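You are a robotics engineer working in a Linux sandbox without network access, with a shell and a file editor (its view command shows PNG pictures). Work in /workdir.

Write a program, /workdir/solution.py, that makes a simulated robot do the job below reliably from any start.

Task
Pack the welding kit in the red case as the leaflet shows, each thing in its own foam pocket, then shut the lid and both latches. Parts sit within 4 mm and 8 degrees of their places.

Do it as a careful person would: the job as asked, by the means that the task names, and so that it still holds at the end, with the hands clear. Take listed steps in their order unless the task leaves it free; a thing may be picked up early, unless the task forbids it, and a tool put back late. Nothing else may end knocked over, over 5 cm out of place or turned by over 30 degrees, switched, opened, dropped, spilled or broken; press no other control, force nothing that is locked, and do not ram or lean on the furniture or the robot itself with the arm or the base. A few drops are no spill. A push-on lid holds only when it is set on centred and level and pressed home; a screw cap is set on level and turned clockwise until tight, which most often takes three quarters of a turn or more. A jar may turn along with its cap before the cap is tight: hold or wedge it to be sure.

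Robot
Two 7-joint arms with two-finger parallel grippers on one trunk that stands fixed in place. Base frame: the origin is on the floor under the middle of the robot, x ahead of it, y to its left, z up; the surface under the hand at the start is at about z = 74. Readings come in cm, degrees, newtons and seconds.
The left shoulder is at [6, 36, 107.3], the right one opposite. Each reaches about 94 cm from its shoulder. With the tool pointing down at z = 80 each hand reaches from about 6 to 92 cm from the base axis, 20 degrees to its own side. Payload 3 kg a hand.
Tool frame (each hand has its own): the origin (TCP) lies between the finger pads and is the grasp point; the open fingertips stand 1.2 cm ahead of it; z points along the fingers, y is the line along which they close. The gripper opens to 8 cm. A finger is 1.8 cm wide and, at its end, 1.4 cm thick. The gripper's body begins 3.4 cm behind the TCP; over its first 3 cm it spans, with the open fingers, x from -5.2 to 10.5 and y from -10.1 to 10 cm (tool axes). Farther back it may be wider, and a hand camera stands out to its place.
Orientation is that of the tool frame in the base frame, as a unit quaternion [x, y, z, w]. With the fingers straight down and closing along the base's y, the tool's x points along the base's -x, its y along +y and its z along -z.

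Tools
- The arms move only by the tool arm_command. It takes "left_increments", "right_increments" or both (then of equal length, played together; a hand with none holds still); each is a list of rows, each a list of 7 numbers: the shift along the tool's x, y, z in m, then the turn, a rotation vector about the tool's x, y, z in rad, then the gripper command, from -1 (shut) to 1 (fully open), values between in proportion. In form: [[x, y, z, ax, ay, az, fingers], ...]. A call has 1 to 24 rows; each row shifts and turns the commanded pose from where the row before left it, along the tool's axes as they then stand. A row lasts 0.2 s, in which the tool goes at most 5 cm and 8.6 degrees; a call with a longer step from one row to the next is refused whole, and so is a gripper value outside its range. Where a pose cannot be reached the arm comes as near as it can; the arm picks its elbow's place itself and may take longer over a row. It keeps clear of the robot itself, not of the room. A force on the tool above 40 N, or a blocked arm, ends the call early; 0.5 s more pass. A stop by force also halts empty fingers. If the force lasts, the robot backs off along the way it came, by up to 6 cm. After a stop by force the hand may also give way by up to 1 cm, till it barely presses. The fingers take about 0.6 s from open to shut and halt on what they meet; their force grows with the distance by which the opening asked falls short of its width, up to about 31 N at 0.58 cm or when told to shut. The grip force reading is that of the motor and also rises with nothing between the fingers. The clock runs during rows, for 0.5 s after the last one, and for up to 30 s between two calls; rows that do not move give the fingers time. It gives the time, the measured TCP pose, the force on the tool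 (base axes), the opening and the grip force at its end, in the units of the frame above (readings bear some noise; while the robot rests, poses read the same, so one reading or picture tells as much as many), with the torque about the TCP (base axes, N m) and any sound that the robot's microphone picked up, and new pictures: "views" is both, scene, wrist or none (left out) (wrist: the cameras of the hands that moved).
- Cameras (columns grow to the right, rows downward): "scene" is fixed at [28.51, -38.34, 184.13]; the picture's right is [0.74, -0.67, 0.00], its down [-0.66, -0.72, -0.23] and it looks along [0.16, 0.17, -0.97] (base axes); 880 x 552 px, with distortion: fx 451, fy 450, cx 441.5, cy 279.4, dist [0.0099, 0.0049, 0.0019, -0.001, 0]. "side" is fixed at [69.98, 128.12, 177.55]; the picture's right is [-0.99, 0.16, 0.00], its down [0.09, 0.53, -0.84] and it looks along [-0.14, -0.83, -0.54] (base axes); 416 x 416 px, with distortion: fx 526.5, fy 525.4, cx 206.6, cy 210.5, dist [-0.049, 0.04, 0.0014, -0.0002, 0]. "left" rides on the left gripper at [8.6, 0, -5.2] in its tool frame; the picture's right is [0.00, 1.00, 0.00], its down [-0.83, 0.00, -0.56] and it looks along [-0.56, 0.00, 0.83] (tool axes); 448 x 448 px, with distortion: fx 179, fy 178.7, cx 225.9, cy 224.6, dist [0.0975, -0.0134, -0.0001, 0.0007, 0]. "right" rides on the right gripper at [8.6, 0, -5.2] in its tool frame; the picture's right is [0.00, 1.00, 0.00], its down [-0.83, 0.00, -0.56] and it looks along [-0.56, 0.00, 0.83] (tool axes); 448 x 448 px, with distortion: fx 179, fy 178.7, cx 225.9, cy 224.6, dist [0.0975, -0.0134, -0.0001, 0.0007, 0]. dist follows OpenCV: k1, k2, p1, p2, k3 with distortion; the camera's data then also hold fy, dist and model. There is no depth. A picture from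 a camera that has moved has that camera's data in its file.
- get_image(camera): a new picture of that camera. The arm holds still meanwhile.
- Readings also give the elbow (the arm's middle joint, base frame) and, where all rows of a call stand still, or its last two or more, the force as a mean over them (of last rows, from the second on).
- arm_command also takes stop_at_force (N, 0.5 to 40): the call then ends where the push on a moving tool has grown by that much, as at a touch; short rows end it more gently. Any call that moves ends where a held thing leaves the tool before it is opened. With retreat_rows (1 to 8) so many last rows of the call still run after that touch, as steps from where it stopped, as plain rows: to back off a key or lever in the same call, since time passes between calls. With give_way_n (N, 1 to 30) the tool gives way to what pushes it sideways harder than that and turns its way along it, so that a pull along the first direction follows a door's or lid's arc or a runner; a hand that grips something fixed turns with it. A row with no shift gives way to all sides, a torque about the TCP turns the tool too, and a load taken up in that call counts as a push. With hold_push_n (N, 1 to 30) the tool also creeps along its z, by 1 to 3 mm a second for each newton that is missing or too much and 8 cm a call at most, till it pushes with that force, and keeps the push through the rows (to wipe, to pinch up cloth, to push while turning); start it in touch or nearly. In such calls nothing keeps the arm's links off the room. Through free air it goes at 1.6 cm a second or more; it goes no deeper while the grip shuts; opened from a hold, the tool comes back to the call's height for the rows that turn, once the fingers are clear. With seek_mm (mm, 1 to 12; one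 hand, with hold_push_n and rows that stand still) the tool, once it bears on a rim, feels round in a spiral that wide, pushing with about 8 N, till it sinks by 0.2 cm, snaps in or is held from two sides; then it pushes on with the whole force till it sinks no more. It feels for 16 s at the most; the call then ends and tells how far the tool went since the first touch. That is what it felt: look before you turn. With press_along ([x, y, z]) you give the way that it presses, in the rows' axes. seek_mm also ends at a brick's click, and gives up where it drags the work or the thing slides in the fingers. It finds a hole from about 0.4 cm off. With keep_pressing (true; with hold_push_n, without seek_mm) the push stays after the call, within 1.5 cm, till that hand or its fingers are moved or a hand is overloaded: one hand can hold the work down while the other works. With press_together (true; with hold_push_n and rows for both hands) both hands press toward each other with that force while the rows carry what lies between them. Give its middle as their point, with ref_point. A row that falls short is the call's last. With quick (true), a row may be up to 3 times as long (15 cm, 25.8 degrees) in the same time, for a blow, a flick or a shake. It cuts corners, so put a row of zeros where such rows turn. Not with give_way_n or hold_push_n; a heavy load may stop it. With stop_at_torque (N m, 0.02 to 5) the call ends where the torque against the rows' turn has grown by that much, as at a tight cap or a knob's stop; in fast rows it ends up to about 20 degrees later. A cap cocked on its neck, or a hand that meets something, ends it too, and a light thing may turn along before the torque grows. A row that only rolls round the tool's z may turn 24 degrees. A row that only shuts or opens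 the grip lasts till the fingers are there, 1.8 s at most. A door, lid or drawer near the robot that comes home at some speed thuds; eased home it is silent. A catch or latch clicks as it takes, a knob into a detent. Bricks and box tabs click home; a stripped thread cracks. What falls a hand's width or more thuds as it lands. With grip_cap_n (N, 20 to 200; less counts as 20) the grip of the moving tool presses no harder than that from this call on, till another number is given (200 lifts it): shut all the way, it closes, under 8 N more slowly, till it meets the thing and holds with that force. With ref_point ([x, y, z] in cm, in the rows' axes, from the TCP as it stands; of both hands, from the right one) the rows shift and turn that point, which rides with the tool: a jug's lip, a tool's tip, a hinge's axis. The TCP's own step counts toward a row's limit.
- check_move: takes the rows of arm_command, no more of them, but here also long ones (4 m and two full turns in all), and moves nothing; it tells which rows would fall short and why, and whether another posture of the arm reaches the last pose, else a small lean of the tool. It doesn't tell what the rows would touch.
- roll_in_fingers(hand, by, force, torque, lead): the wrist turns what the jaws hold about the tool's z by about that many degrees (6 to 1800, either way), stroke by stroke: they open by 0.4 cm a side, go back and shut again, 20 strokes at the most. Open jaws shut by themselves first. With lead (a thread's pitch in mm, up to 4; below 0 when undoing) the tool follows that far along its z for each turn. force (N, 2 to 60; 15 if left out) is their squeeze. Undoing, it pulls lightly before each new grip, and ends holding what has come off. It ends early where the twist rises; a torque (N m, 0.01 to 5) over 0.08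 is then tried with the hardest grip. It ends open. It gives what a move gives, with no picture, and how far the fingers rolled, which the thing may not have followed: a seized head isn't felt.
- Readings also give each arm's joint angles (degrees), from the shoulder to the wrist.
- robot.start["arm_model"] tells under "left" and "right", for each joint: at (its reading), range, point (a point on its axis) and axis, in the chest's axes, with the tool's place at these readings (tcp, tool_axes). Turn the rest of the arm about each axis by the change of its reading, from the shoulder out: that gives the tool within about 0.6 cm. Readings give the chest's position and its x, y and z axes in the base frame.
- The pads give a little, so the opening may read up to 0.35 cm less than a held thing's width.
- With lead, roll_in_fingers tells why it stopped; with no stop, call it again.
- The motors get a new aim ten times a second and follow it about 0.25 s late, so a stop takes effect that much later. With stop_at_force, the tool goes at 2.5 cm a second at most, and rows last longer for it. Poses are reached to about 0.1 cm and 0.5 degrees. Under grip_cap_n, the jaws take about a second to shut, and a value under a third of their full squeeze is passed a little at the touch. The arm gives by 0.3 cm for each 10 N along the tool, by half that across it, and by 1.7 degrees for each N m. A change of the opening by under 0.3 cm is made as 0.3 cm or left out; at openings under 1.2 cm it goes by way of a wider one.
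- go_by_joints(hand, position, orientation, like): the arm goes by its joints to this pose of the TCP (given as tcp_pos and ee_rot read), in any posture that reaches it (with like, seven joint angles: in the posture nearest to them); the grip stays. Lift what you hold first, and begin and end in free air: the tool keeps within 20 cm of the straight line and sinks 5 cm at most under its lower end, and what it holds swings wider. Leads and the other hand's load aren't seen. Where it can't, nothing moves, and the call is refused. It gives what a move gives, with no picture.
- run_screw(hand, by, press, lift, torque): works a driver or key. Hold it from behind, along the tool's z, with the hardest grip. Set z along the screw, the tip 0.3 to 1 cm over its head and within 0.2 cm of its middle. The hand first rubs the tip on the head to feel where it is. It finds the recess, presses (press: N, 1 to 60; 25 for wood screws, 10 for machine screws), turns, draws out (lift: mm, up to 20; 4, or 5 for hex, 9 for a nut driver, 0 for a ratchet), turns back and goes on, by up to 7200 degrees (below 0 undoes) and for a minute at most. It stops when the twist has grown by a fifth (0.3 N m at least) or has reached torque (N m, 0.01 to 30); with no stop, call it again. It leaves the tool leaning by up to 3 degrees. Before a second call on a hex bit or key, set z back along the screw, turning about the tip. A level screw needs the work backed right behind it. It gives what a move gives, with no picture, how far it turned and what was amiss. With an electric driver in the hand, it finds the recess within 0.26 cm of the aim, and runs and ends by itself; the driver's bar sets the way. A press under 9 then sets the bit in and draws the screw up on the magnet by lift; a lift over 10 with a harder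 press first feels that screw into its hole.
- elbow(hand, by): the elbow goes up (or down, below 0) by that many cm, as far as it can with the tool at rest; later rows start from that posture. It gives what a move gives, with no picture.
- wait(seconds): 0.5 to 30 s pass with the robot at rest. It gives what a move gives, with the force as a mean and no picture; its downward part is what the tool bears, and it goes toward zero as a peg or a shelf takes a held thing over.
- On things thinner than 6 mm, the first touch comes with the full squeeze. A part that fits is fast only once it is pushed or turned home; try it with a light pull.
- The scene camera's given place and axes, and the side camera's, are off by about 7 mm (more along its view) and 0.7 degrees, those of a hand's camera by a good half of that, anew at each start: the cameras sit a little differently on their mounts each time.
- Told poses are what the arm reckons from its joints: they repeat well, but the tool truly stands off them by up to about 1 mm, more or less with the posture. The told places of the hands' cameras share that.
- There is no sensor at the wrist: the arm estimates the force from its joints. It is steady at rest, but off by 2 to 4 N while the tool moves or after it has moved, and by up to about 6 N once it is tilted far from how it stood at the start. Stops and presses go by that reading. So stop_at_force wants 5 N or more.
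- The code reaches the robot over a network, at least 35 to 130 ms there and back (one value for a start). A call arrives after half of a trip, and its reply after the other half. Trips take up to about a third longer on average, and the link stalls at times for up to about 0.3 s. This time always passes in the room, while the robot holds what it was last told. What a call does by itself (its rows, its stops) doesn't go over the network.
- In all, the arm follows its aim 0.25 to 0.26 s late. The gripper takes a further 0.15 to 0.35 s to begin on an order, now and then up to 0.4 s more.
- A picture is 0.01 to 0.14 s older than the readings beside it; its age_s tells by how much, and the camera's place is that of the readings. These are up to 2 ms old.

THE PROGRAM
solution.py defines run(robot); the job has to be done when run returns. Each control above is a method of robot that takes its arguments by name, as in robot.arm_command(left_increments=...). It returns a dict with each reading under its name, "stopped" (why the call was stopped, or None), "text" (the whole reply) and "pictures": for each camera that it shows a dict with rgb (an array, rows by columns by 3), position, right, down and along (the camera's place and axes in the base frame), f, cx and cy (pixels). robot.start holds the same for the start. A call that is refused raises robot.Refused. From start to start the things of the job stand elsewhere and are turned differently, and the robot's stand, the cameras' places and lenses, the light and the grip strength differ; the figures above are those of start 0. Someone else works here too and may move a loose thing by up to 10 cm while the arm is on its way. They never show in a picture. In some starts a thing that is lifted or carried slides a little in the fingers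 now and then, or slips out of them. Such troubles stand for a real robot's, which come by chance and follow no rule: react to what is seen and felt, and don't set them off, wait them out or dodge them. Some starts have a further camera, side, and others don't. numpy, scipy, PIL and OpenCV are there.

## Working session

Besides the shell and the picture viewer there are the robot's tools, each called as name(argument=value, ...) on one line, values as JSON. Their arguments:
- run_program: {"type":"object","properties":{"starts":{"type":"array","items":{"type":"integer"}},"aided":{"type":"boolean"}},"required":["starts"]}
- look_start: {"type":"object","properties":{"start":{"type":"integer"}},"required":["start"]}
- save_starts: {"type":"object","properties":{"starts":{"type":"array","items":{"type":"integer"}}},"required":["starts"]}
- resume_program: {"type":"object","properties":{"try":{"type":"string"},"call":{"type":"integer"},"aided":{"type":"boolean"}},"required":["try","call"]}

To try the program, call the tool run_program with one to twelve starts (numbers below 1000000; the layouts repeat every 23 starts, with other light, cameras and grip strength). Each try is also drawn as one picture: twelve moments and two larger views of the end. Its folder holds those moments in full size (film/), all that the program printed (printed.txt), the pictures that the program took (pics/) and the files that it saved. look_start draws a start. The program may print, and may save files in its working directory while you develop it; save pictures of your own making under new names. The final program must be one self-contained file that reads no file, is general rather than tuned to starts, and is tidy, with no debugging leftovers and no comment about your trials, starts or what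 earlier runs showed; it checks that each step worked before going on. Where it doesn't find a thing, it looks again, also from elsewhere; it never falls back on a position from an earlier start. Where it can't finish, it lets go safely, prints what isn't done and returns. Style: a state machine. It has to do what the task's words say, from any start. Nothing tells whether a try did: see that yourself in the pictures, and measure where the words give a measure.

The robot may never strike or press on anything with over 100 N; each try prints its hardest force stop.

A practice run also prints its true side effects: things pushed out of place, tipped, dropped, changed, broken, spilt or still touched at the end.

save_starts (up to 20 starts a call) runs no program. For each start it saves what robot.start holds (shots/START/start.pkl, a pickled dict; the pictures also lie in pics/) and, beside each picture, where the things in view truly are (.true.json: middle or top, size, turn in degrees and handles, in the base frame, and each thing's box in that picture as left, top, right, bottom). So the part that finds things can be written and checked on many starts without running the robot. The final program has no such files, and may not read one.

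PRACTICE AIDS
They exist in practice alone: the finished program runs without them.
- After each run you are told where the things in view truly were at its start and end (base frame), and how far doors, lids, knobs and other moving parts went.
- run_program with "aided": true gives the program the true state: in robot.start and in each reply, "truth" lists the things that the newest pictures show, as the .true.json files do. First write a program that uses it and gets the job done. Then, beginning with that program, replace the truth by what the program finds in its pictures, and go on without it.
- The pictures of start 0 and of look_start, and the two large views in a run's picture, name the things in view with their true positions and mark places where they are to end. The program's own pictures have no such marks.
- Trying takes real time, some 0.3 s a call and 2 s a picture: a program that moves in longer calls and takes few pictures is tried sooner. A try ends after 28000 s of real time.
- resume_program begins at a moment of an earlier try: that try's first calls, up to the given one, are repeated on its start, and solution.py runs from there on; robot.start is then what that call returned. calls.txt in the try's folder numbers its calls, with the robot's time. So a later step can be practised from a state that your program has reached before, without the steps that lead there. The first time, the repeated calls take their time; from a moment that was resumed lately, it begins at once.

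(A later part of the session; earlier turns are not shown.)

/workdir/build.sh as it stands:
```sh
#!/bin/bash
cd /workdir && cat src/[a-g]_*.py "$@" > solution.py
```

```bash
cd /workdir; sed -n 1,330p src/g_job.py
```

```text
# ---------------------------------------------------------------------------- the job

class State(Enum):
    FIND_CASE = auto()
    CALIBRATE = auto()
    SURVEY = auto()
    CHOOSE = auto()
    SEARCH = auto()
    TRACE = auto()
    INSPECT = auto()
    PULL = auto()
    PICK = auto()
    SET_DOWN = auto()
    INSERT = auto()
    CHECK = auto()
    PRESS = auto()
    REVIEW = auto()
    SHUT = auto()
    LATCH = auto()
    RECOVER = auto()
    FINISH = auto()


class Job:
    """The state machine. Each state is the method of its name, which gives the next state."""

    BENCH_POINTS = [(-17, -34), (-2, -33), (14, -33), (29, -35), (-18, -14), (-18, 6),
                    (-17, 27), (-16, 45), (-1, 46), (0, 28), (14, 28), (16, 43), (31, 37)]
    POINTS_BEHIND_LID = [(24, -16), (24, 0), (24, 16)]
    PECKS = [(0, 0, 0), *0.1 * circle(6), *0.2 * circle(8)]
    PATIENCE = {State.CHOOSE: 40, State.SEARCH: 6, State.TRACE: 12, State.RECOVER: 10, State.SHUT: 4, State.LATCH: 7}

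    def __init__(self, robot):
        self.robot = robot
        self.arms = [Arm(robot, "right"), Arm(robot, "left")]
        self.scene = self.planner = None
        self.hold = self.plan = None
        self.doubtful = None
        self.lost = None
        self.unlatched = list(LATCHES)
        self.resume = State.FIND_CASE
        self.visits = Counter()
        self.most_packed = 0

    def run(self):
        state = State.FIND_CASE
        while state is not State.FINISH and self.visits[state] < self.PATIENCE.get(state, 30):
            note(self, state)
            self.visits[state] += 1
            try:
                state = getattr(self, state.name.lower())()
            except (Setback, self.robot.Refused) as setback:
                print(f"{state.name}: {setback}")
                state = State.RECOVER
        self.finish()

    @property
    def pocket(self):
        return self.scene.empty_pockets()[0]

    # Moves and looks that several states share

    def go(self, arm, goal):
        """Takes an arm to a pose by a clear way. The other one is parked unless it holds the lid."""
        other = self.planner.other(arm)
        if not (self.hold and self.hold.arm is other):
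            self.park(other)
        for pose, angles in self.planner.route(arm, goal):
            arm.swing(pose, angles)

    def park(self, arm):
        if apart(arm.aim, arm.parking)[0] > 1:
            for pose, angles in self.planner.route(arm, arm.parking):
                arm.swing(pose, angles)

    def free_arms(self):
        return [arm for arm in self.arms if not arm.load and not (self.hold and self.hold.arm is arm)]

    def look_at(self, arms, target, far, **wishes):
        arm, pose = self.planner.viewpoint(arms, target, far, self.hold, **wishes)
        self.go(arm, pose)
        if arm.opening < FULL_OPENING:
            arm.grip(FULL_OPENING)
        return arm.look()

    def scan(self, points, far=21, **wishes):
        """Looks at as many of these points of the bench as can be seen, for the things that are missing."""
        views = []
        for point in points:
            with suppress(NoWay):
                views.append(self.look_at(self.free_arms(), carry(self.scene.bench, (*point, -FOAM_HEIGHT)), far, **wishes))
        self.scene.detect(views)

    def scan_behind_lid(self, kinds, far=20, oblique=15):
        for hold in filter(None, self.planner.holds(self.hold)):
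            if any(self.scene.missing(kind) for kind in kinds):
                self.set_lid(hold)
                self.scan(self.POINTS_BEHIND_LID, far, oblique=oblique)

    def update_case(self, view, solids=()):
        if not self.scene.follow_case(view, solids):
            raise Setback("the foam does not show where it was")

    def take_lid(self, hold):
        """Pinches a latch of the lid by its edges."""
        arm, scene = hold.arm, self.scene
        if scene.lid == LID_OPEN:
            self.update_case(self.look_at([arm], carry(scene.case, (-3, hold.latch / 2, 0)), 18))
        else:
            self.park(arm)
        pinch = hold.pose(scene.case, scene.lid, scene.folds[hold.latch])
        arm.grip(5.5)
        self.go(arm, pinch @ shift(z=-4))
        arm.move(pinch, stop_at_force=10)
        arm.grip(0, 20)
        self.hold = hold
        self.swing_lid(scene.lid)

    def swing_lid(self, angle):
        hold, scene = self.hold, self.scene
        stages = hold.swing(scene.lid, angle, scene.folds[hold.latch])
        poses = [hold.pose(scene.case, *stage) for stage in stages]
        hold.arm.travel(*poses, step=1.5)
        scene.lid, scene.folds[hold.latch] = stages[nearest(poses, hold.arm.pose)]
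        hold.arm.check_arrival()
        if not hold.firm:
            raise Setback("the latch is not between the fingers")

    def leave_lid(self):
        """Lets go of the latch. On the open lid, its flap is then stood up again."""
        hold, scene, self.hold = self.hold, self.scene, None
        hold.arm.grip(5.5)
        hold.arm.move(hold.arm.aim @ shift(z=-5))
        if scene.lid == LID_OPEN:
            hold.arm.grip(0)
            hold.arm.move(*hold.unfolding(scene.case), step=0.7, stop_at_force=12)
            scene.folds[hold.latch] = hold.UPRIGHT

    def set_lid(self, hold):
        """Has the lid held low in the given way, or stand open."""
        if not self.hold and self.scene.lid < LID_OPEN:
            self.take_lid(self.planner.shutting_hold())
        if self.hold and self.hold != hold:
            self.park(self.planner.other(self.hold.arm))
            self.swing_lid(LID_OPEN - 1)
            self.scene.lid = LID_OPEN
            self.leave_lid()
        if hold and not self.hold:
            self.take_lid(hold)
            self.swing_lid(hold.low)

    def look_round(self, arms, target, stations):
        """Looks at a point from as many of these stations (distance, yaw, obliqueness) as can be taken."""
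        views = []
        for far, yaw, oblique in stations:
            with suppress(NoWay, self.robot.Refused):
                views.append(self.look_at(arms, target, far, facing=tool((0, 0, 0), yaw), oblique=oblique))
        return views

    def lose(self, part):
        """Forgets a part that is not as it was thought to be, so that it is traced."""
        self.scene.forget(part)
        self.lost = part
        return State.CHOOSE

    def hover(self):
        self.plan.arm.grip(self.plan.opening)
        self.go(self.plan.arm, self.plan.grasp.way(self.plan.part.pose)[2])

    def near_views(self):
        """More and more views of the chosen part: from above, aslant, or else from where the fingers hover."""
        arm, part, views = self.plan.arm, self.plan.part, []
        for oblique in (0, 30):
            with suppress(NoWay):
                views.append(self.look_at([arm], carry(part.pose, (*part.kind.grips[0].at[:2], part.kind.height / 2)),
                                          10 + 0.8 * part.kind.radius, facing=part.pose @ self.plan.grasp.before,
                                          oblique=oblique))
                yield views
        if not views:
            self.hover()
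            yield [arm.look()]

    def approach(self):
        """Brings the fingers over the chosen part and fits it once more. Tells whether it is still there."""
        arm, part = self.plan.arm, self.plan.part
        self.hover()
        views, part.views = [view for view in part.views if view.arm is arm], ()
        if part.fallen or part.elusive:
            part.elusive = False
            return True
        views.append(arm.look())
        found = self.scene.fit_part(views, part, (4, 2.5, 1.5, 1.5))
        note(self, "hover", found, part.pose, part.kind)
        last = self.scene.fit_part(views[-1:], Part(part.kind, found.pose), (1.5,), part)
        note(self, "last", last, found.pose, part.kind)
        part.elusive = last.count > 15 and last.agreement < 0.35 or apart(found.pose, part.pose)[0] > 0.6
        if not part.elusive:
            part.pose = found.pose
        return not part.elusive

    def fit_load(self, arm, view, doubt, reaches=(5, 3, 2, 1.5)):
        """Fits the frame of the load in the tool's. The doubt's axes are level, with y across the fingers."""
        axes = spin(z=heading(arm.pose @ spin(z=90)) - 90)
        found = fit([view], arm.load.kind.edges, arm.pose @ arm.load.pose, doubt, reaches, axes=axes)
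        note(self, "load", found, arm.pose @ arm.load.pose, arm.load.kind, axes)
        return replace(found, pose=inverse(arm.pose) @ found.pose)

    def has_slid(self, arm, view):
        """Notices whether the load has slid in the fingers, and how it sits now."""
        load = arm.load
        now = self.fit_load(arm, view, (0.01,) * 6, (1.5,))
        if now.agreement < load.agreement - 0.15:
            slid = self.fit_load(arm, view, (0.1, 0.02, 0.4, 0.2, 6, 1), (16, 10, 6, 3, 2, 1.5))
            if slid.agreement > now.agreement + 0.1 and slid.count > 0.7 * now.count:
                load.pose, load.agreement = slid.pose, slid.agreement
                return True
        return False

    def sits_well(self, pocket, views, bar=0.7):
        """Whether the views show a packed part down in its pocket, with an agreement over the bar."""
        seat = self.scene.case @ self.scene.packed[pocket]
        found = self.scene.fit_packed(views, pocket)
        note(self, "check", found, seat, pocket.kind)
        return found.agreement > bar and found.pose[2, 3] - seat[2, 3] < 0.25 and slant(found.pose) < 4

    # The states

    def find_case(self):
        for arm in self.arms:
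            arm.move(shift(z=max(0.0, 122 - arm.aim[2, 3])) @ arm.aim, arm.parking, step=4)
        arm = self.arms[0]
        for at in ((40, -18, 120), (48, -28, 122), (36, -5, 118)):
            arm.move(tool(at) @ spin(y=10), step=4)
            view = arm.look()
            scene = Scene(spot_case(view))
            found = scene.fit_case([view], (5, 4, 3, 2, 1.5))
            note(self, "spot", found, scene.case)
            if found.agreement > 0.6:
                self.scene = Scene(level(found.pose, FOAM_TOP))
                self.planner = Planner(self.scene, self.arms)
                arm.make_way(found.pose[1, 3])
                return State.CALIBRATE
        raise Setback("the case is not in sight")

    def calibrate(self):
        """Learns from the foam's pockets how each hand's camera sits on its mount."""
        self.resume = State.CALIBRATE
        scene = self.scene
        for arm, y in zip(self.arms, (-4, 3)):
            scene.case, arm.mount, views = scene.bench, np.eye(4), []
            for station in ((30, 0, 10), (21, 80, 10), (16, 0, 34), (15, 0, 0), (20, -80, 10), (15, -80, 34)):
                views += self.look_round([arm], carry(scene.bench, (-3, y, 0)), [station])
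                found = scene.fit_case(views, (16, 12, 8, 6, 4, 3, 2, 1.5), arm)
                scene.case = found.pose
            note(self, "calibrate", found, scene.case)
            if len(views) < 4 or found.agreement < 0.8:
                scene.case = scene.bench
                raise Setback(f"the {arm.side} camera's pictures do not agree")
            scene.bench = level(scene.case, FOAM_TOP)
        return State.SURVEY

    def survey(self):
        self.resume = State.SURVEY
        self.set_lid(None)
        self.scan(self.BENCH_POINTS)
        if self.scene.missing(BOLT):
            self.scan(np.add(self.BENCH_POINTS, (3, -4)), 18)
        self.resume = State.CHOOSE
        self.scan_behind_lid(KIT)
        return State.CHOOSE

    def choose(self):
        """Plans how to get a part for the leaflet's next pocket, if need be by first moving a neighbour away."""
        scene, planner = self.scene, self.planner
        if self.lost:
            return State.TRACE
        if not scene.empty_pockets():
            return State.REVIEW
        kind = self.pocket.kind
        parts = sorted((part for part in scene.loose if part.kind is kind), key=lambda part: (
            not part.views, not part.staged, scene.behind_lid(part)))
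        first = [part for part in scene.loose if part.fallen] + [part for part in parts if not part.fallen]
        plans = itertools.chain((planner.pick(part, self.pocket, self.hold) for part in first),
                                (planner.clear_up(part, self.hold) for part in parts if not scene.missing(kind)))
        self.plan = self.hold and planner.fetch(self.hold) or next(filter(None, plans), None)
        if self.plan:
            self.set_lid(self.plan.hold)
            if not self.plan.part.views:
                return State.INSPECT
            return State.PICK if self.plan.pull is None else State.PULL
        if scene.missing(kind):
            return State.SEARCH
        scene.loose.remove(parts[0])
        self.lost = parts[0]
        raise Setback(f"the {kind.name} cannot be reached")

    def search(self):
        """Looks for the next part behind the lid and all over the bench. If it was seen before, it may have fallen over."""
        scene, kind, turn = self.scene, self.pocket.kind, self.visits[State.SEARCH]
        seen = [part for part in scene.mistakes if part.kind is kind]
        if turn % 3 == 0:
            scene.mistakes.clear()
        if turn % 2 == 0 and kind in DIES:
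            scene.loose = [part for part in scene.loose if part.kind not in DIES or part.staged]
        if self.hold:
            self.scan_behind_lid([kind], 16, 10 * (turn % 4))
        if scene.missing(kind):
            self.set_lid(None)
            self.scan(self.BENCH_POINTS + self.planner.chance.uniform(-4, 4, 2), 18, oblique=10 * (turn % 3))
            self.scan_behind_lid([kind], 16, 10 * (turn % 4))
        if scene.missing(kind) and seen:
            self.lost = replace(seen[-turn % len(seen)], staged=True)
        return State.CHOOSE

    def trace(self):
        """Looks all round the place where a part went missing. It may have been moved, or lie in any way."""
        scene, kind, place = self.scene, self.lost.kind, self.lost.middle * (1, 1, 0) + (0, 0, BENCH_HEIGHT + 3)
        stations = (22, 0, 0), (17, 0, 34), (17, 90, 30), (17, 180, 30), (17, -90, 30)
        views = self.look_round(self.free_arms(), place, stations)
        handled = self.lost.staged or self.lost.fallen
        if kind is WELDER or not handled:
            scene.detect(views)
        best, best_views = Fit(self.lost.pose), views
        for guess in scene.suspects(views, kind, place) if handled and len(views) > 1 and scene.missing(kind) > 0 else ():
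            middle, far = carry(guess.pose, kind.middle), 10 + 0.8 * kind.radius
            near = views[1:] + self.look_round([views[-1].arm], middle, ((far, -40, 10), (far, 50, 30), (far, 170, 30)))
            fits = scene.find_tumbled(near, kind, middle, 1.5) + [scene.fit_tumbled(near, kind, guess.pose)]
            found = max(fits, key=Fit.merit)
```

```bash
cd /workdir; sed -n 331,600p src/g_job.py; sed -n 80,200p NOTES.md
```

```text
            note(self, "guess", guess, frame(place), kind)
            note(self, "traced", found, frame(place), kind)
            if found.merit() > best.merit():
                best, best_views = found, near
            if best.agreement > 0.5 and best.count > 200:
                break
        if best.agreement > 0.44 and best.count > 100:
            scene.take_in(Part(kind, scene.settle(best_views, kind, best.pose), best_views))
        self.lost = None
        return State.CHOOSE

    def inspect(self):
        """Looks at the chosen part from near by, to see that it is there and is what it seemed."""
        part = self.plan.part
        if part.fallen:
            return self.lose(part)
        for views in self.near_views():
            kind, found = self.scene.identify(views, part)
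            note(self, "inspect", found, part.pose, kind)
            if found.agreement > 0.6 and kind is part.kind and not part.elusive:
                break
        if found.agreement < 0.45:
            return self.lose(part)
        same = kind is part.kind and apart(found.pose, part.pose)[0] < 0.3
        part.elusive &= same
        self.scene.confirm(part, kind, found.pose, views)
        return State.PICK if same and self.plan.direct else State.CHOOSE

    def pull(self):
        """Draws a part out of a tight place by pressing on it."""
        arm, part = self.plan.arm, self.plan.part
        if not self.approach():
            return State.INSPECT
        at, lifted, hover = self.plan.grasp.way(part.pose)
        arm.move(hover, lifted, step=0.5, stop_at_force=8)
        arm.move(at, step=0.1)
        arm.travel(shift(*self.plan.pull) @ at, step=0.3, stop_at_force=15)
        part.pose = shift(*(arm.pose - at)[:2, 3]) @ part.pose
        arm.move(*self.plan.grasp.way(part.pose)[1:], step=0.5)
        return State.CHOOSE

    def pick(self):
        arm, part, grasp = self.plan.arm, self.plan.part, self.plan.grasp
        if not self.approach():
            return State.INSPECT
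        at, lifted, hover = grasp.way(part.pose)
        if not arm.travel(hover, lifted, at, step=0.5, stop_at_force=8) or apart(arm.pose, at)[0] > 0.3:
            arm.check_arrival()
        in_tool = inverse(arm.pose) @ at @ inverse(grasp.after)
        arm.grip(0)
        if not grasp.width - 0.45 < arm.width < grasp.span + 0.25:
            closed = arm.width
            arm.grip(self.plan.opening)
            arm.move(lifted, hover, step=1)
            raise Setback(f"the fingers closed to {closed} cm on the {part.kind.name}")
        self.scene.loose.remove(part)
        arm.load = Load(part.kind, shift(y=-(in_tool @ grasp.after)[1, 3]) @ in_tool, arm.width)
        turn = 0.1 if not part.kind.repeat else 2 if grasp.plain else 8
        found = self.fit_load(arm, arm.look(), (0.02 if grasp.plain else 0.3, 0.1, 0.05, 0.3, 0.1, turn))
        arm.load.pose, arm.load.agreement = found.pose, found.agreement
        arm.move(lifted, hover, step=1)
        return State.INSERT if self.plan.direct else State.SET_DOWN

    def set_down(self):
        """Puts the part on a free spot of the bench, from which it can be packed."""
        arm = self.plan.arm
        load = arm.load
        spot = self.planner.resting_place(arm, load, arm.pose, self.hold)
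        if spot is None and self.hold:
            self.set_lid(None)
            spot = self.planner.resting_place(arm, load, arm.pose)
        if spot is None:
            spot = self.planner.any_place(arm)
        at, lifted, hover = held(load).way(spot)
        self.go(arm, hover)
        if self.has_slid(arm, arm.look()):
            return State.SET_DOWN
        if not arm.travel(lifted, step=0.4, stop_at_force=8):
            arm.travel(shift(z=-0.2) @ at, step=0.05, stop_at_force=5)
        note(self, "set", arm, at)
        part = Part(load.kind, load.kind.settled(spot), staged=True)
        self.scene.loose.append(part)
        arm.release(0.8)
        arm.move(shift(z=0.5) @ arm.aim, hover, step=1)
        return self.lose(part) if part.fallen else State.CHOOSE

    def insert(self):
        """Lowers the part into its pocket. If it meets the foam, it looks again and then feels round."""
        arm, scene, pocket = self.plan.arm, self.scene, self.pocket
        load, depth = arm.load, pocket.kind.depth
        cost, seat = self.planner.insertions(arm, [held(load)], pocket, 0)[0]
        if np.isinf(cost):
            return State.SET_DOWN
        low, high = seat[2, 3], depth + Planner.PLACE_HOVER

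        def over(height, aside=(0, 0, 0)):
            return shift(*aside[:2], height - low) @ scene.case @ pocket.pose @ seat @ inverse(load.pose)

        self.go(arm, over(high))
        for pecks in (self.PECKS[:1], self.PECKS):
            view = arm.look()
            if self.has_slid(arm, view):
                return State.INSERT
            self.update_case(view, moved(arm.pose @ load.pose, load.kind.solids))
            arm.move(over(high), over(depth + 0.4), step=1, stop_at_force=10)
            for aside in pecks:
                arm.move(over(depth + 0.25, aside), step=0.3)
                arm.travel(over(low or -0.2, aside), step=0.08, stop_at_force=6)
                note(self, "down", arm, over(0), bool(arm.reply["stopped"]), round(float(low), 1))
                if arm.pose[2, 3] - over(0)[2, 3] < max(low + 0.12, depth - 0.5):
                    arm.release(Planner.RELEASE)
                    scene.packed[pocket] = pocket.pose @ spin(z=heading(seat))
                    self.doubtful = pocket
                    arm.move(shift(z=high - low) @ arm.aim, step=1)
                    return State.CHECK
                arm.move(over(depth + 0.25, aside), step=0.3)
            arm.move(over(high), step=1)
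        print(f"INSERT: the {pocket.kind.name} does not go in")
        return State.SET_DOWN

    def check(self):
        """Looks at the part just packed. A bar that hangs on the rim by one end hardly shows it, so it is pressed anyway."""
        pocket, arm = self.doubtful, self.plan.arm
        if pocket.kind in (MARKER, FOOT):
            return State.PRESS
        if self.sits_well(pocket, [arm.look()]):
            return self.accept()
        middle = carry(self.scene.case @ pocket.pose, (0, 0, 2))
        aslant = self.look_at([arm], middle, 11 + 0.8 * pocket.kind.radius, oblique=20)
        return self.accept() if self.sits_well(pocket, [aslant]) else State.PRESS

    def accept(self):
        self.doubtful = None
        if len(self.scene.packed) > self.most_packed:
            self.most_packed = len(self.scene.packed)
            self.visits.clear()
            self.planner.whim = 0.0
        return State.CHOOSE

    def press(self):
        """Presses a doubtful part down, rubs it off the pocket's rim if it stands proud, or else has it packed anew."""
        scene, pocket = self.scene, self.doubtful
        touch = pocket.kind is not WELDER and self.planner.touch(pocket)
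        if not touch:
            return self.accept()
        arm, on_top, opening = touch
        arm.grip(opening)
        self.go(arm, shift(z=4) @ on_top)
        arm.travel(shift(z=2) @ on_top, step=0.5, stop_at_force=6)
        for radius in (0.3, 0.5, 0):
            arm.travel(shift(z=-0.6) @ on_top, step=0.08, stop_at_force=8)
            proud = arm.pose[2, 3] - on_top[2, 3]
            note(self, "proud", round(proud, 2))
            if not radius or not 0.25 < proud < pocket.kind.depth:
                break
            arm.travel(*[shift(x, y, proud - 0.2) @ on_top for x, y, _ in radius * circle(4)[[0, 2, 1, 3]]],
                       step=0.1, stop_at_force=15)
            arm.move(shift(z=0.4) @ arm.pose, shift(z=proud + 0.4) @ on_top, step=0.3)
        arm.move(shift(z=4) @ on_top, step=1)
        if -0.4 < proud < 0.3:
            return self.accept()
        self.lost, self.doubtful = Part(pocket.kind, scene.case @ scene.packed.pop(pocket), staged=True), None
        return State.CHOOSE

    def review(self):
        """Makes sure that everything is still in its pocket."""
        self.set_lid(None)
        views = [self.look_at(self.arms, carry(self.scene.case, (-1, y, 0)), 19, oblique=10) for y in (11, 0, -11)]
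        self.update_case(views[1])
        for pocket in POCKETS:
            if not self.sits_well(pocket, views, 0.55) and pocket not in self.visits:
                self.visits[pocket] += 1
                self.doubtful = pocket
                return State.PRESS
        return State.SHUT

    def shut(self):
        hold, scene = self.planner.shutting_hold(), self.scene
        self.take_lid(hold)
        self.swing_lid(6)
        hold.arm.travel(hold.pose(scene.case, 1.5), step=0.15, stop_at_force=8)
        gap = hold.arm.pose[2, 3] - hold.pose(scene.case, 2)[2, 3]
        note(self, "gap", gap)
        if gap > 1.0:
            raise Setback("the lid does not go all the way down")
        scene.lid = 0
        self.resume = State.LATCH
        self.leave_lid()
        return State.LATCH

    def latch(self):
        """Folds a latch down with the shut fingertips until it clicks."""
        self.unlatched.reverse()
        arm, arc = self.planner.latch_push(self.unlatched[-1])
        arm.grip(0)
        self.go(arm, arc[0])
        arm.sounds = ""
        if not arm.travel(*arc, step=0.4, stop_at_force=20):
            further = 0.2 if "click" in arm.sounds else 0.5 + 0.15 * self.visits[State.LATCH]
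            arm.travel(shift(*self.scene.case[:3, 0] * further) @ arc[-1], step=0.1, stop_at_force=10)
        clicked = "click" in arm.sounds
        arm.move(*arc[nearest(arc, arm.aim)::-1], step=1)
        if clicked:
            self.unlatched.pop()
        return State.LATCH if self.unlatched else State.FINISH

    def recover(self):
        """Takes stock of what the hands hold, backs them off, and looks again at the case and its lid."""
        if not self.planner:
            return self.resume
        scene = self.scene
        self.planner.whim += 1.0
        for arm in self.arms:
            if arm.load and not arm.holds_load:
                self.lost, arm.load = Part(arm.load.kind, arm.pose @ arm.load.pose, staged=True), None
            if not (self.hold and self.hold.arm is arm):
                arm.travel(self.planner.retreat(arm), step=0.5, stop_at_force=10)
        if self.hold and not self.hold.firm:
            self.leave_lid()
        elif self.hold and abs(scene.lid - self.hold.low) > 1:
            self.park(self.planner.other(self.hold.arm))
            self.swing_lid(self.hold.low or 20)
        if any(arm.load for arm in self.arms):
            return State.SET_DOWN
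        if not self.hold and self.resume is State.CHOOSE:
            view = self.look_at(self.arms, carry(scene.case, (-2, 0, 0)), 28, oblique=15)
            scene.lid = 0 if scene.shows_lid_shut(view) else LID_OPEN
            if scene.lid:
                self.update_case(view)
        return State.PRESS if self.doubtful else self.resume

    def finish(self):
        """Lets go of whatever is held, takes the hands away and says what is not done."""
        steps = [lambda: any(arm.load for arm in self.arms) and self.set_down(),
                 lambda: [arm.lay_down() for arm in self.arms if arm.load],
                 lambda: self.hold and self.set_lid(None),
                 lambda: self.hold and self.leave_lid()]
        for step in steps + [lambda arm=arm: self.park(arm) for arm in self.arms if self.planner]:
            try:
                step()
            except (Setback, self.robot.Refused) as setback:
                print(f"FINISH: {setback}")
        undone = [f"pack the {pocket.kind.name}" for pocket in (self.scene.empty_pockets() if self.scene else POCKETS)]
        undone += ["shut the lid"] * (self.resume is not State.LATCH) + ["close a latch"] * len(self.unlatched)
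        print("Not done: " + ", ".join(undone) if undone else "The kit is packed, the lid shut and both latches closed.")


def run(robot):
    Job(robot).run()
```

```bash
cd /workdir; ./build.sh dev/debug.py
```

```text
(no output)
```

run_program(starts=[191,197,198,199,201,214,220,221,222,224], aided=true)

```text
start 191: the program ran to its end; ended at 2251 s after 1062 calls; force stops 1, the hardest at 40 N; side effects: none; picture: runs/040_start191/film.png
truly, at the start (base frame, cm): finished welder with tied flex middle [54.2, -43.8, 76.9], turned 169.0 degrees; small cup die middle [40.2, 13.9, 75.5], turned -103.0 degrees; small nose die middle [46.9, 32.9, 75.7], turned -173.0 degrees; medium cup die middle [54.4, 29.4, 75.6], turned 123.0 degrees; medium nose die middle [49.2, 22.9, 75.8], turned -80.0 degrees; large nose die middle [50.5, 15.8, 75.9], turned -59.0 degrees; die bolt middle [30.5, 15.7, 75.6], turned -13.0 degrees; die bolt middle [57.8, 12.6, 75.6], turned 167.0 degrees; die bolt middle [41.9, 32.4, 75.6], turned 68.0 degrees; white trial coupler middle [69.9, 22.3, 75.7], turned -95.0 degrees; white trial coupler middle [30.1, 33.2, 75.7], turned 66.0 degrees; blue stand foot middle [56.7, 40.0, 75.1], turned -77.0 degrees; blue stand foot middle [59.8, 18.3, 75.1], turned 163.0 degrees; yellow tape measure middle [33.8, -38.9, 75.3], turned -141.0 degrees; pipe marker middle [81.1, -18.4, 74.7], turned -16.0 degrees; right latch of the red case middle [67.4, -20.0, 102.7], turned to 75.0 degrees (shut 0.0, open 80.0)
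truly, at the end (base frame, cm): finished welder with tied flex middle [52.2, -5.7, 77.5], turned -90.0 degrees; small cup die middle [43.3, 6.7, 76.1], turned 152.0 degrees; small nose die middle [38.1, 6.6, 76.3], turned -172.0 degrees; medium cup die middle [43.4, 1.3, 76.2], turned 153.0 degrees; medium nose die middle [37.9, 1.4, 76.4], turned -80.0 degrees; large cup die middle [43.4, -4.8, 76.3], turned -41.0 degrees; large nose die middle [38.0, -4.7, 76.5], turned -59.0 degrees; die bolt middle [48.9, -22.0, 76.2], turned -13.0 degrees; die bolt middle [48.9, -26.3, 76.2], turned 152.0 degrees; die bolt middle [48.8, -24.2, 76.2], turned 8.0 degrees; white trial coupler middle [49.6, 3.0, 76.3], turned -170.0 degrees; white trial coupler middle [49.6, 6.9, 76.3], turned -24.0 degrees; blue stand foot middle [44.7, -17.5, 76.3], turned 90.0 degrees; blue stand foot middle [37.8, -17.5, 76.3], turned 90.0 degrees; yellow tape measure middle [54.3, -24.1, 76.3], turned -92.0 degrees; pipe marker middle [41.0, -10.2, 76.2], turned -90.0 degrees
truly, parts that move: right latch of the red case turns from 0 (shut) to 80 (open) degrees: 75 at the start, 61.8 to 75 on the way, 61.8 at the end; left latch of the red case turns from 0 (shut) to 80 (open) degrees: 75 at the start, 64.8 to 75 on the way, 66.6 at the end; lid of the red case turns from 0 (shut) to 105 (open) degrees: 105 at the start, 105 to 105 on the way, 105 at the end

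start 197: the program ran to its end; ended at 2390 s after 1129 calls; force stops 0; side effects: none; picture: runs/040_start197/film.png
truly, at the start (base frame, cm): finished welder with tied flex middle [48.9, -65.1, 76.9], turned -177.0 degrees; small cup die middle [75.8, -10.5, 75.5], turned -20.0 degrees; small nose die middle [29.7, -26.2, 75.7], turned 5.0 degrees; medium cup die middle [32.8, -4.3, 75.6], turned -84.0 degrees; medium nose die middle [48.5, 7.7, 75.8], turned 152.0 degrees; large cup die middle [41.3, 15.8, 75.7], turned -170.0 degrees; large nose die middle [76.4, 1.0, 75.9], turned 70.0 degrees; die bolt middle [42.1, 4.8, 75.6], turned 133.0 degrees; die bolt middle [41.7, -5.5, 75.6], turned 20.0 degrees; die bolt middle [28.3, 4.8, 75.6], turned 25.0 degrees; white trial coupler middle [66.5, -6.0, 75.7], turned 158.0 degrees; white trial coupler middle [67.9, 5.3, 75.7], turned -48.0 degrees; blue stand foot middle [52.2, -1.9, 75.1], turned -131.0 degrees; blue stand foot middle [74.2, -28.1, 75.1], turned 59.0 degrees; yellow tape measure middle [42.4, -54.5, 75.3], turned -101.0 degrees; pipe marker middle [72.4, -43.7, 74.7], turned -161.0 degrees
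truly, at the end (base frame, cm): finished welder with tied flex middle [52.5, -25.7, 77.5], turned -91.0 degrees; small cup die middle [43.9, -13.3, 76.1], turned -96.0 degrees; small nose die middle [38.5, -13.2, 76.3], turned 5.0 degrees; medium cup die middle [43.9, -18.5, 76.2], turned 145.0 degrees; medium nose die middle [38.4, -18.5, 76.4], turned 151.0 degrees; large cup die middle [43.8, -24.6, 76.3], turned -171.0 degrees; large nose die middle [38.3, -24.6, 76.5], turned 159.0 degrees; die bolt middle [48.9, -44.2, 76.2], turned -168.0 degrees; die bolt middle [48.9, -46.3, 76.2], turned 94.0 degrees; die bolt middle [48.9, -41.9, 76.2], turned 24.0 degrees; white trial coupler middle [50.1, -16.9, 76.3], turned 127.0 degrees; white trial coupler middle [50.2, -13.1, 76.3], turned -138.0 degrees; blue stand foot middle [38.0, -37.2, 76.3], turned 89.0 degrees; blue stand foot middle [44.8, -37.3, 76.3], turned 90.0 degrees; yellow tape measure middle [54.3, -44.1, 76.3], turned -89.0 degrees; pipe marker middle [41.2, -30.0, 76.2], turned -90.0 degrees

start 198: the program ran to its end; ended at 2467 s after 1225 calls; force stops 0; side effects: none; picture: runs/040_start198/film.png
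truly, at the start (base frame, cm): finished welder with tied flex middle [42.9, -43.0, 76.9], turned -180.0 degrees; small cup die middle [53.2, 34.4, 75.5], turned 162.0 degrees; small nose die middle [42.7, 21.2, 75.7], turned -29.0 degrees; medium cup die middle [51.3, 26.7, 75.6], turned 0.0 degrees; medium nose die middle [29.1, -2.1, 75.8], turned -15.0 degrees; large cup die middle [27.2, 35.9, 75.7], turned 61.0 degrees; large nose die middle [33.0, 15.2, 75.9], turned 96.0 degrees; die bolt middle [34.5, 36.4, 75.6], turned -80.0 degrees; die bolt middle [53.9, 21.4, 75.6], turned -146.0 degrees; die bolt middle [57.2, 13.6, 75.6], turned 53.0 degrees; white trial coupler middle [29.5, 28.6, 75.7], turned -88.0 degrees; white trial coupler middle [33.3, 23.5, 75.7], turned 46.0 degrees; blue stand foot middle [74.8, 7.8, 75.1], turned 130.0 degrees; blue stand foot middle [43.9, 13.4, 75.1], turned -173.0 degrees; yellow tape measure middle [32.3, -33.1, 75.3], turned 89.0 degrees; pipe marker middle [42.8, -31.4, 74.7], turned -84.0 degrees
truly, at the end (base frame, cm): finished welder with tied flex middle [52.3, -6.1, 77.5], turned -89.0 degrees; small cup die middle [43.4, 6.0, 76.1], turned 103.0 degrees; small nose die middle [37.9, 6.0, 76.3], turned -29.0 degrees; medium cup die middle [43.5, 0.7, 76.2], turned -29.0 degrees; medium nose die middle [38.0, 0.8, 76.4], turned 0.0 degrees; large cup die middle [43.5, -5.3, 76.3], turned 61.0 degrees; large nose die middle [38.1, -5.4, 76.5], turned 97.0 degrees; die bolt middle [49.2, -22.5, 76.2], turned -79.0 degrees; die bolt middle [49.3, -24.7, 76.2], turned 154.0 degrees; die bolt middle [49.3, -26.9, 76.2], turned -16.0 degrees; white trial coupler middle [49.7, 2.7, 76.3], turned 3.0 degrees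; white trial coupler middle [49.6, 6.4, 76.3], turned -43.0 degrees; blue stand foot middle [45.0, -18.0, 76.3], turned -89.0 degrees; blue stand foot middle [38.2, -18.1, 76.3], turned 91.0 degrees; yellow tape measure middle [54.7, -24.5, 76.3], turned -91.0 degrees; pipe marker middle [41.2, -10.7, 76.2], turned -89.0 degrees

start 199: the program ran to its end; ended at 1780 s after 908 calls; force stops 0; side effects: none; picture: runs/040_start199/film.png
truly, at the start (base frame, cm): finished welder with tied flex middle [56.2, -37.4, 76.9], turned 175.0 degrees; small cup die middle [38.8, 29.2, 75.5], turned -155.0 degrees; small nose die middle [73.3, 35.1, 75.7], turned 24.0 degrees; medium cup die middle [64.0, 26.8, 75.6], turned -45.0 degrees; medium nose die middle [74.2, 19.9, 75.8], turned -83.0 degrees; large cup die middle [56.2, 18.3, 75.7], turned -59.0 degrees; large nose die middle [48.6, 14.2, 75.9], turned 0.0 degrees; die bolt middle [40.8, 36.2, 75.6], turned 144.0 degrees; die bolt middle [49.8, 41.3, 75.6], turned -102.0 degrees; die bolt middle [62.0, 34.6, 75.6], turned -129.0 degrees; white trial coupler middle [39.6, 20.2, 75.7], turned -10.0 degrees; white trial coupler middle [46.9, 35.1, 75.7], turned 171.0 degrees; blue stand foot middle [65.0, 19.1, 75.1], turned 37.0 degrees; blue stand foot middle [84.6, 4.9, 75.1], turned -80.0 degrees; yellow tape measure middle [38.9, 1.2, 75.3], turned 71.0 degrees; pipe marker middle [38.7, -14.0, 74.7], turned -12.0 degrees
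truly, at the end (base frame, cm): finished welder with tied flex middle [62.1, -5.7, 77.5], turned -90.0 degrees; small cup die middle [53.4, 6.6, 76.1], turned 141.0 degrees; small nose die middle [47.9, 6.6, 76.3], turned 99.0 degrees; medium cup die middle [53.3, 1.3, 76.2], turned -45.0 degrees; medium nose die middle [47.9, 1.3, 76.4], turned -38.0 degrees; large cup die middle [53.5, -4.8, 76.3], turned -88.0 degrees; large nose die middle [48.0, -4.7, 76.5], turned 0.0 degrees; die bolt middle [58.9, -24.2, 76.2], turned -156.0 degrees; die bolt middle [58.9, -26.4, 76.2], turned 172.0 degrees; die bolt middle [58.9, -21.9, 76.2], turned -135.0 degrees; white trial coupler middle [59.6, 6.8, 76.3], turned 50.0 degrees; white trial coupler middle [59.6, 3.1, 76.3], turned 81.0 degrees; blue stand foot middle [47.9, -17.5, 76.3], turned -90.0 degrees; blue stand foot middle [54.7, -17.4, 76.3], turned -90.0 degrees; yellow tape measure middle [64.2, -24.1, 76.3], turned -91.0 degrees; pipe marker middle [51.0, -10.1, 76.2], turned -89.0 degrees

start 201: the program ran to its end; ended at 1653 s after 841 calls; force stops 0; side effects: none; picture: runs/040_start201/film.png
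truly, at the start (base frame, cm): finished welder with tied flex middle [42.9, -45.2, 76.9], turned 178.0 degrees; small cup die middle [49.6, 28.4, 75.5], turned 161.0 degrees; small nose die middle [30.6, 17.4, 75.7], turned 26.0 degrees; medium cup die middle [29.2, 6.9, 75.6], turned -107.0 degrees; medium nose die middle [30.0, 36.1, 75.8], turned -159.0 degrees; large cup die middle [56.9, 21.3, 75.7], turned 76.0 degrees; large nose die middle [48.9, 17.8, 75.9], turned 63.0 degrees; die bolt middle [64.5, 35.9, 75.6], turned -136.0 degrees; die bolt middle [73.3, 22.3, 75.6], turned 113.0 degrees; die bolt middle [28.6, 1.7, 75.6], turned -31.0 degrees; white trial coupler middle [57.7, 29.9, 75.7], turned -164.0 degrees; white trial coupler middle [37.8, 22.3, 75.7], turned 102.0 degrees; blue stand foot middle [70.9, -10.3, 75.1], turned 106.0 degrees; blue stand foot middle [69.5, 1.0, 75.1], turned -13.0 degrees; yellow tape measure middle [63.4, -21.7, 75.3], turned -159.0 degrees; pipe marker middle [49.1, -32.2, 74.7], turned 103.0 degrees
truly, at the end (base frame, cm): finished welder with tied flex middle [52.2, -5.7, 77.5], turned -90.0 degrees; small cup die middle [43.4, 6.7, 76.1], turned 102.0 degrees; small nose die middle [38.0, 6.6, 76.3], turned 30.0 degrees; medium cup die middle [43.4, 1.4, 76.2], turned -122.0 degrees; medium nose die middle [38.1, 1.3, 76.4], turned -158.0 degrees; large cup die middle [43.4, -4.8, 76.3], turned 77.0 degrees; large nose die middle [38.0, -4.7, 76.5], turned 63.0 degrees; die bolt middle [49.0, -24.0, 76.2], turned -105.0 degrees; die bolt middle [48.8, -26.4, 76.2], turned 69.0 degrees; die bolt middle [48.9, -22.0, 76.2], turned -16.0 degrees; white trial coupler middle [49.7, 6.8, 76.3], turned -105.0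 degrees; white trial coupler middle [49.6, 3.0, 76.3], turned 13.0 degrees; blue stand foot middle [44.7, -17.5, 76.3], turned -90.0 degrees; blue stand foot middle [38.0, -17.5, 76.3], turned -90.0 degrees; yellow tape measure middle [54.3, -24.1, 76.3], turned -91.0 degrees; pipe marker middle [41.0, -10.2, 76.2], turned -90.0 degrees

start 214: the program ran to its end; ended at 1897 s after 955 calls; force stops 0; side effects: none; picture: runs/040_start214/film.png
truly, at the start (base frame, cm): finished welder with tied flex middle [54.2, -43.8, 76.9], turned 169.0 degrees; small cup die middle [40.2, 13.9, 75.5], turned -103.0 degrees; small nose die middle [46.9, 32.9, 75.7], turned -173.0 degrees; medium cup die middle [54.4, 29.4, 75.6], turned 123.0 degrees; medium nose die middle [49.2, 22.9, 75.8], turned -80.0 degrees; large nose die middle [50.5, 15.8, 75.9], turned -59.0 degrees; die bolt middle [30.5, 15.7, 75.6], turned -13.0 degrees; die bolt middle [57.8, 12.6, 75.6], turned 167.0 degrees; die bolt middle [41.9, 32.4, 75.6], turned 68.0 degrees; white trial coupler middle [69.9, 22.3, 75.7], turned -95.0 degrees; white trial coupler middle [30.1, 33.2, 75.7], turned 66.0 degrees; blue stand foot middle [56.7, 40.0, 75.1], turned -77.0 degrees; blue stand foot middle [59.8, 18.3, 75.1], turned 163.0 degrees; yellow tape measure middle [33.8, -38.9, 75.3], turned -141.0 degrees; orange die key middle [66.6, -17.2, 74.8], turned 133.0 degrees; right latch of the red case middle [67.4, -20.0, 102.7], turned to 75.0 degrees (shut 0.0, open 80.0)
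truly, at the end (base frame, cm): finished welder with tied flex middle [52.0, -5.7, 77.5], turned -90.0 degrees; small cup die middle [43.3, 6.7, 76.1], turned -88.0 degrees; small nose die middle [37.9, 6.7, 76.3], turned -173.0 degrees; medium cup die middle [43.2, 1.4, 76.2], turned 93.0 degrees; medium nose die middle [37.8, 1.4, 76.4], turned -80.0 degrees; large cup die middle [43.2, -4.7, 76.3], turned 114.0 degrees; large nose die middle [37.8, -4.8, 76.5], turned -51.0 degrees; die bolt middle [48.6, -22.0, 76.2], turned -13.0 degrees; die bolt middle [48.7, -26.2, 76.2], turned -28.0 degrees; die bolt middle [48.7, -24.2, 76.2], turned 6.0 degrees; white trial coupler middle [49.4, 6.8, 76.3], turned -20.0 degrees; white trial coupler middle [49.5, 3.1, 76.3], turned 157.0 degrees; blue stand foot middle [44.5, -17.5, 76.3], turned -90.0 degrees; blue stand foot middle [37.7, -17.4, 76.3], turned 90.0 degrees; yellow tape measure middle [54.1, -24.1, 76.3], turned -92.0 degrees; pipe marker middle [40.9, -10.1, 76.2], turned -90.0 degrees
truly, parts that move: right latch of the red case turns from 0 (shut) to 80 (open) degrees: 75 at the start, 31 to 80 on the way, 66 at the end; lid of the red case turns from 0 (shut) to 105 (open) degrees: 105 at the start, 105 to 105 on the way, 105 at the end; left latch of the red case turns from 0 (shut) to 80 (open) degrees: 75 at the start, 72.4 to 75 on the way, 72.4 at the end

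start 220: the program ran to its end; ended at 2001 s after 998 calls; force stops 0; side effects: none; picture: runs/040_start220/film.png
truly, at the start (base frame, cm): finished welder with tied flex middle [48.9, -65.1, 76.9], turned -177.0 degrees; small cup die middle [75.8, -10.5, 75.5], turned -20.0 degrees; small nose die middle [29.7, -26.2, 75.7], turned 5.0 degrees; medium cup die middle [32.8, -4.3, 75.6], turned -84.0 degrees; medium nose die middle [48.5, 7.7, 75.8], turned 152.0 degrees; large cup die middle [41.3, 15.8, 75.7], turned -170.0 degrees; large nose die middle [76.4, 1.0, 75.9], turned 70.0 degrees; die bolt middle [42.1, 4.7, 75.6], turned 133.0 degrees; die bolt middle [41.7, -5.5, 75.6], turned 20.0 degrees; die bolt middle [28.3, 4.8, 75.6], turned 25.0 degrees; white trial coupler middle [66.5, -6.0, 75.7], turned 158.0 degrees; white trial coupler middle [67.9, 5.3, 75.7], turned -48.0 degrees; blue stand foot middle [52.2, -1.9, 75.1], turned -131.0 degrees; blue stand foot middle [74.2, -28.1, 75.1], turned 59.0 degrees; yellow tape measure middle [42.4, -54.5, 75.3], turned -101.0 degrees; pipe marker middle [72.4, -43.7, 74.7], turned -161.0 degrees
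truly, at the end (base frame, cm): finished welder with tied flex middle [52.3, -25.7, 77.5], turned -90.0 degrees; small cup die middle [43.6, -13.2, 76.1], turned 145.0 degrees; small nose die middle [38.1, -13.2, 76.3], turned 6.0 degrees; medium cup die middle [43.5, -18.5, 76.2], turned -84.0 degrees; medium nose die middle [38.1, -18.6, 76.4], turned 155.0 degrees; large cup die middle [43.4, -24.6, 76.3], turned -140.0 degrees; large nose die middle [38.1, -24.7, 76.5], turned 145.0 degrees; die bolt middle [48.9, -46.2, 76.2], turned -134.0 degrees; die bolt middle [48.9, -41.9, 76.2], turned 20.0 degrees; die bolt middle [48.9, -44.1, 76.2], turned 85.0 degrees; white trial coupler middle [49.7, -16.9, 76.3], turned 157.0 degrees; white trial coupler middle [49.8, -13.0, 76.3], turned -138.0 degrees; blue stand foot middle [37.9, -37.3, 76.3], turned 90.0 degrees; blue stand foot middle [44.7, -37.4, 76.3], turned -90.0 degrees; yellow tape measure middle [54.2, -44.0, 76.3], turned -90.0 degrees; pipe marker middle [41.1, -30.0, 76.2], turned -90.0 degrees

start 221: the program ran to its end; ended at 2070 s after 973 calls; force stops 0; side effects: none; picture: runs/040_start221/film.png
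truly, at the start (base frame, cm): finished welder with tied flex middle [42.9, -43.0, 76.9], turned 180.0 degrees; small cup die middle [53.2, 34.4, 75.5], turned 162.0 degrees; small nose die middle [42.7, 21.1, 75.7], turned -29.0 degrees; medium cup die middle [51.3, 26.7, 75.6], turned 0.0 degrees; medium nose die middle [29.1, -2.1, 75.8], turned -15.0 degrees; large cup die middle [27.2, 35.8, 75.7], turned 61.0 degrees; large nose die middle [33.0, 15.2, 75.9], turned 96.0 degrees; die bolt middle [34.5, 36.4, 75.6], turned -80.0 degrees; die bolt middle [53.9, 21.4, 75.6], turned -146.0 degrees; die bolt middle [57.2, 13.6, 75.6], turned 53.0 degrees; white trial coupler middle [29.5, 28.6, 75.7], turned -88.0 degrees; white trial coupler middle [33.4, 23.5, 75.7], turned 46.0 degrees; blue stand foot middle [74.8, 7.8, 75.1], turned 130.0 degrees; blue stand foot middle [43.9, 13.4, 75.1], turned -173.0 degrees; yellow tape measure middle [32.3, -33.1, 75.3], turned 89.0 degrees; pipe marker middle [42.8, -31.4, 74.7], turned -84.0 degrees
truly, at the end (base frame, cm): finished welder with tied flex middle [52.2, -5.6, 77.5], turned -90.0 degrees; small cup die middle [43.5, 6.7, 76.1], turned 130.0 degrees; small nose die middle [38.0, 6.7, 76.3], turned -29.0 degrees; medium cup die middle [43.4, 1.4, 76.2], turned 30.0 degrees; medium nose die middle [38.0, 1.4, 76.4], turned -16.0 degrees; large cup die middle [43.4, -4.7, 76.3], turned 31.0 degrees; large nose die middle [37.9, -4.7, 76.5], turned 96.0 degrees; die bolt middle [48.9, -24.0, 76.2], turned -140.0 degrees; die bolt middle [48.8, -21.9, 76.2], turned -146.0 degrees; die bolt middle [48.6, -26.3, 76.2], turned -38.0 degrees; white trial coupler middle [49.6, 3.1, 76.3], turned 2.0 degrees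; white trial coupler middle [49.7, 6.9, 76.3], turned -44.0 degrees; blue stand foot middle [37.8, -17.4, 76.3], turned -90.0 degrees; blue stand foot middle [44.6, -17.4, 76.3], turned 90.0 degrees; yellow tape measure middle [54.1, -24.1, 76.3], turned -91.0 degrees; pipe marker middle [41.1, -10.1, 76.2], turned -90.0 degrees

start 222: the program ran to its end; ended at 1908 s after 919 calls; force stops 0; side effects: none; picture: runs/040_start222/film.png
truly, at the start (base frame, cm): finished welder with tied flex middle [56.2, -37.4, 76.9], turned 175.0 degrees; small cup die middle [38.8, 29.2, 75.5], turned -155.0 degrees; small nose die middle [73.3, 35.1, 75.7], turned 24.0 degrees; medium cup die middle [64.0, 26.8, 75.6], turned -45.0 degrees; medium nose die middle [74.2, 19.9, 75.8], turned -83.0 degrees; large cup die middle [56.2, 18.3, 75.7], turned -59.0 degrees; large nose die middle [48.6, 14.2, 75.9], turned 0.0 degrees; die bolt middle [40.8, 36.2, 75.6], turned 144.0 degrees; die bolt middle [49.8, 41.3, 75.6], turned -102.0 degrees; die bolt middle [62.0, 34.6, 75.6], turned -129.0 degrees; white trial coupler middle [39.6, 20.2, 75.7], turned -10.0 degrees; white trial coupler middle [46.9, 35.1, 75.7], turned 171.0 degrees; blue stand foot middle [65.0, 19.1, 75.1], turned 37.0 degrees; blue stand foot middle [84.6, 4.9, 75.1], turned -80.0 degrees; yellow tape measure middle [38.9, 1.2, 75.3], turned 71.0 degrees; pipe marker middle [38.7, -14.0, 74.7], turned -12.0 degrees
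truly, at the end (base frame, cm): finished welder with tied flex middle [62.1, -5.6, 77.5], turned -90.0 degrees; small cup die middle [53.3, 6.8, 76.1], turned 145.0 degrees; small nose die middle [47.9, 6.6, 76.3], turned 99.0 degrees; medium cup die middle [53.3, 1.4, 76.2], turned -44.0 degrees; medium nose die middle [47.9, 1.4, 76.4], turned -38.0 degrees; large cup die middle [53.3, -4.6, 76.3], turned -89.0 degrees; large nose die middle [47.9, -4.6, 76.5], turned -1.0 degrees; die bolt middle [58.8, -26.3, 76.2], turned 53.0 degrees; die bolt middle [58.7, -21.9, 76.2], turned -102.0 degrees; die bolt middle [58.6, -24.1, 76.2], turned 169.0 degrees; white trial coupler middle [59.4, 6.9, 76.3], turned 150.0 degrees; white trial coupler middle [59.5, 3.1, 76.3], turned 76.0 degrees; blue stand foot middle [47.8, -17.4, 76.3], turned -90.0 degrees; blue stand foot middle [54.6, -17.4, 76.3], turned -90.0 degrees; yellow tape measure middle [64.2, -24.0, 76.3], turned -92.0 degrees; pipe marker middle [50.9, -10.0, 76.2], turned -90.0 degrees

start 224: the program ran to its end; ended at 1724 s after 854 calls; force stops 0; side effects: none; picture: runs/040_start224/film.png
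truly, at the start (base frame, cm): finished welder with tied flex middle [42.9, -45.2, 76.9], turned 178.0 degrees; small cup die middle [49.6, 28.4, 75.5], turned 161.0 degrees; small nose die middle [30.6, 17.4, 75.7], turned 26.0 degrees; medium cup die middle [29.2, 6.9, 75.6], turned -107.0 degrees; medium nose die middle [30.0, 36.1, 75.8], turned -159.0 degrees; large cup die middle [56.9, 21.3, 75.7], turned 76.0 degrees; large nose die middle [48.9, 17.8, 75.9], turned 63.0 degrees; die bolt middle [64.5, 35.9, 75.6], turned -136.0 degrees; die bolt middle [73.3, 22.3, 75.6], turned 113.0 degrees; die bolt middle [28.6, 1.7, 75.6], turned -31.0 degrees; white trial coupler middle [57.7, 29.9, 75.7], turned -164.0 degrees; white trial coupler middle [37.8, 22.3, 75.7], turned 102.0 degrees; blue stand foot middle [70.9, -10.3, 75.1], turned 106.0 degrees; blue stand foot middle [69.5, 1.0, 75.1], turned -13.0 degrees; yellow tape measure middle [63.4, -21.7, 75.3], turned -159.0 degrees; pipe marker middle [49.1, -32.2, 74.7], turned 103.0 degrees
truly, at the end (base frame, cm): finished welder with tied flex middle [52.1, -5.7, 77.5], turned -90.0 degrees; small cup die middle [43.4, 6.6, 76.1], turned 101.0 degrees; small nose die middle [37.9, 6.6, 76.3], turned 26.0 degrees; medium cup die middle [43.4, 1.3, 76.2], turned -92.0 degrees; medium nose die middle [38.0, 1.3, 76.4], turned -159.0 degrees; large cup die middle [43.3, -4.7, 76.3], turned 76.0 degrees; large nose die middle [37.9, -4.7, 76.5], turned 2.0 degrees; die bolt middle [48.9, -24.0, 76.2], turned -105.0 degrees; die bolt middle [48.7, -26.4, 76.2], turned 68.0 degrees; die bolt middle [48.8, -21.9, 76.2], turned -37.0 degrees; white trial coupler middle [49.5, 6.8, 76.3], turned -104.0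 degrees; white trial coupler middle [49.5, 3.0, 76.3], turned 28.0 degrees; blue stand foot middle [44.6, -17.4, 76.3], turned -90.0 degrees; blue stand foot middle [37.8, -17.5, 76.3], turned -90.0 degrees; yellow tape measure middle [54.2, -24.1, 76.3], turned -92.0 degrees; pipe marker middle [41.0, -10.1, 76.2], turned -90.0 degrees
```

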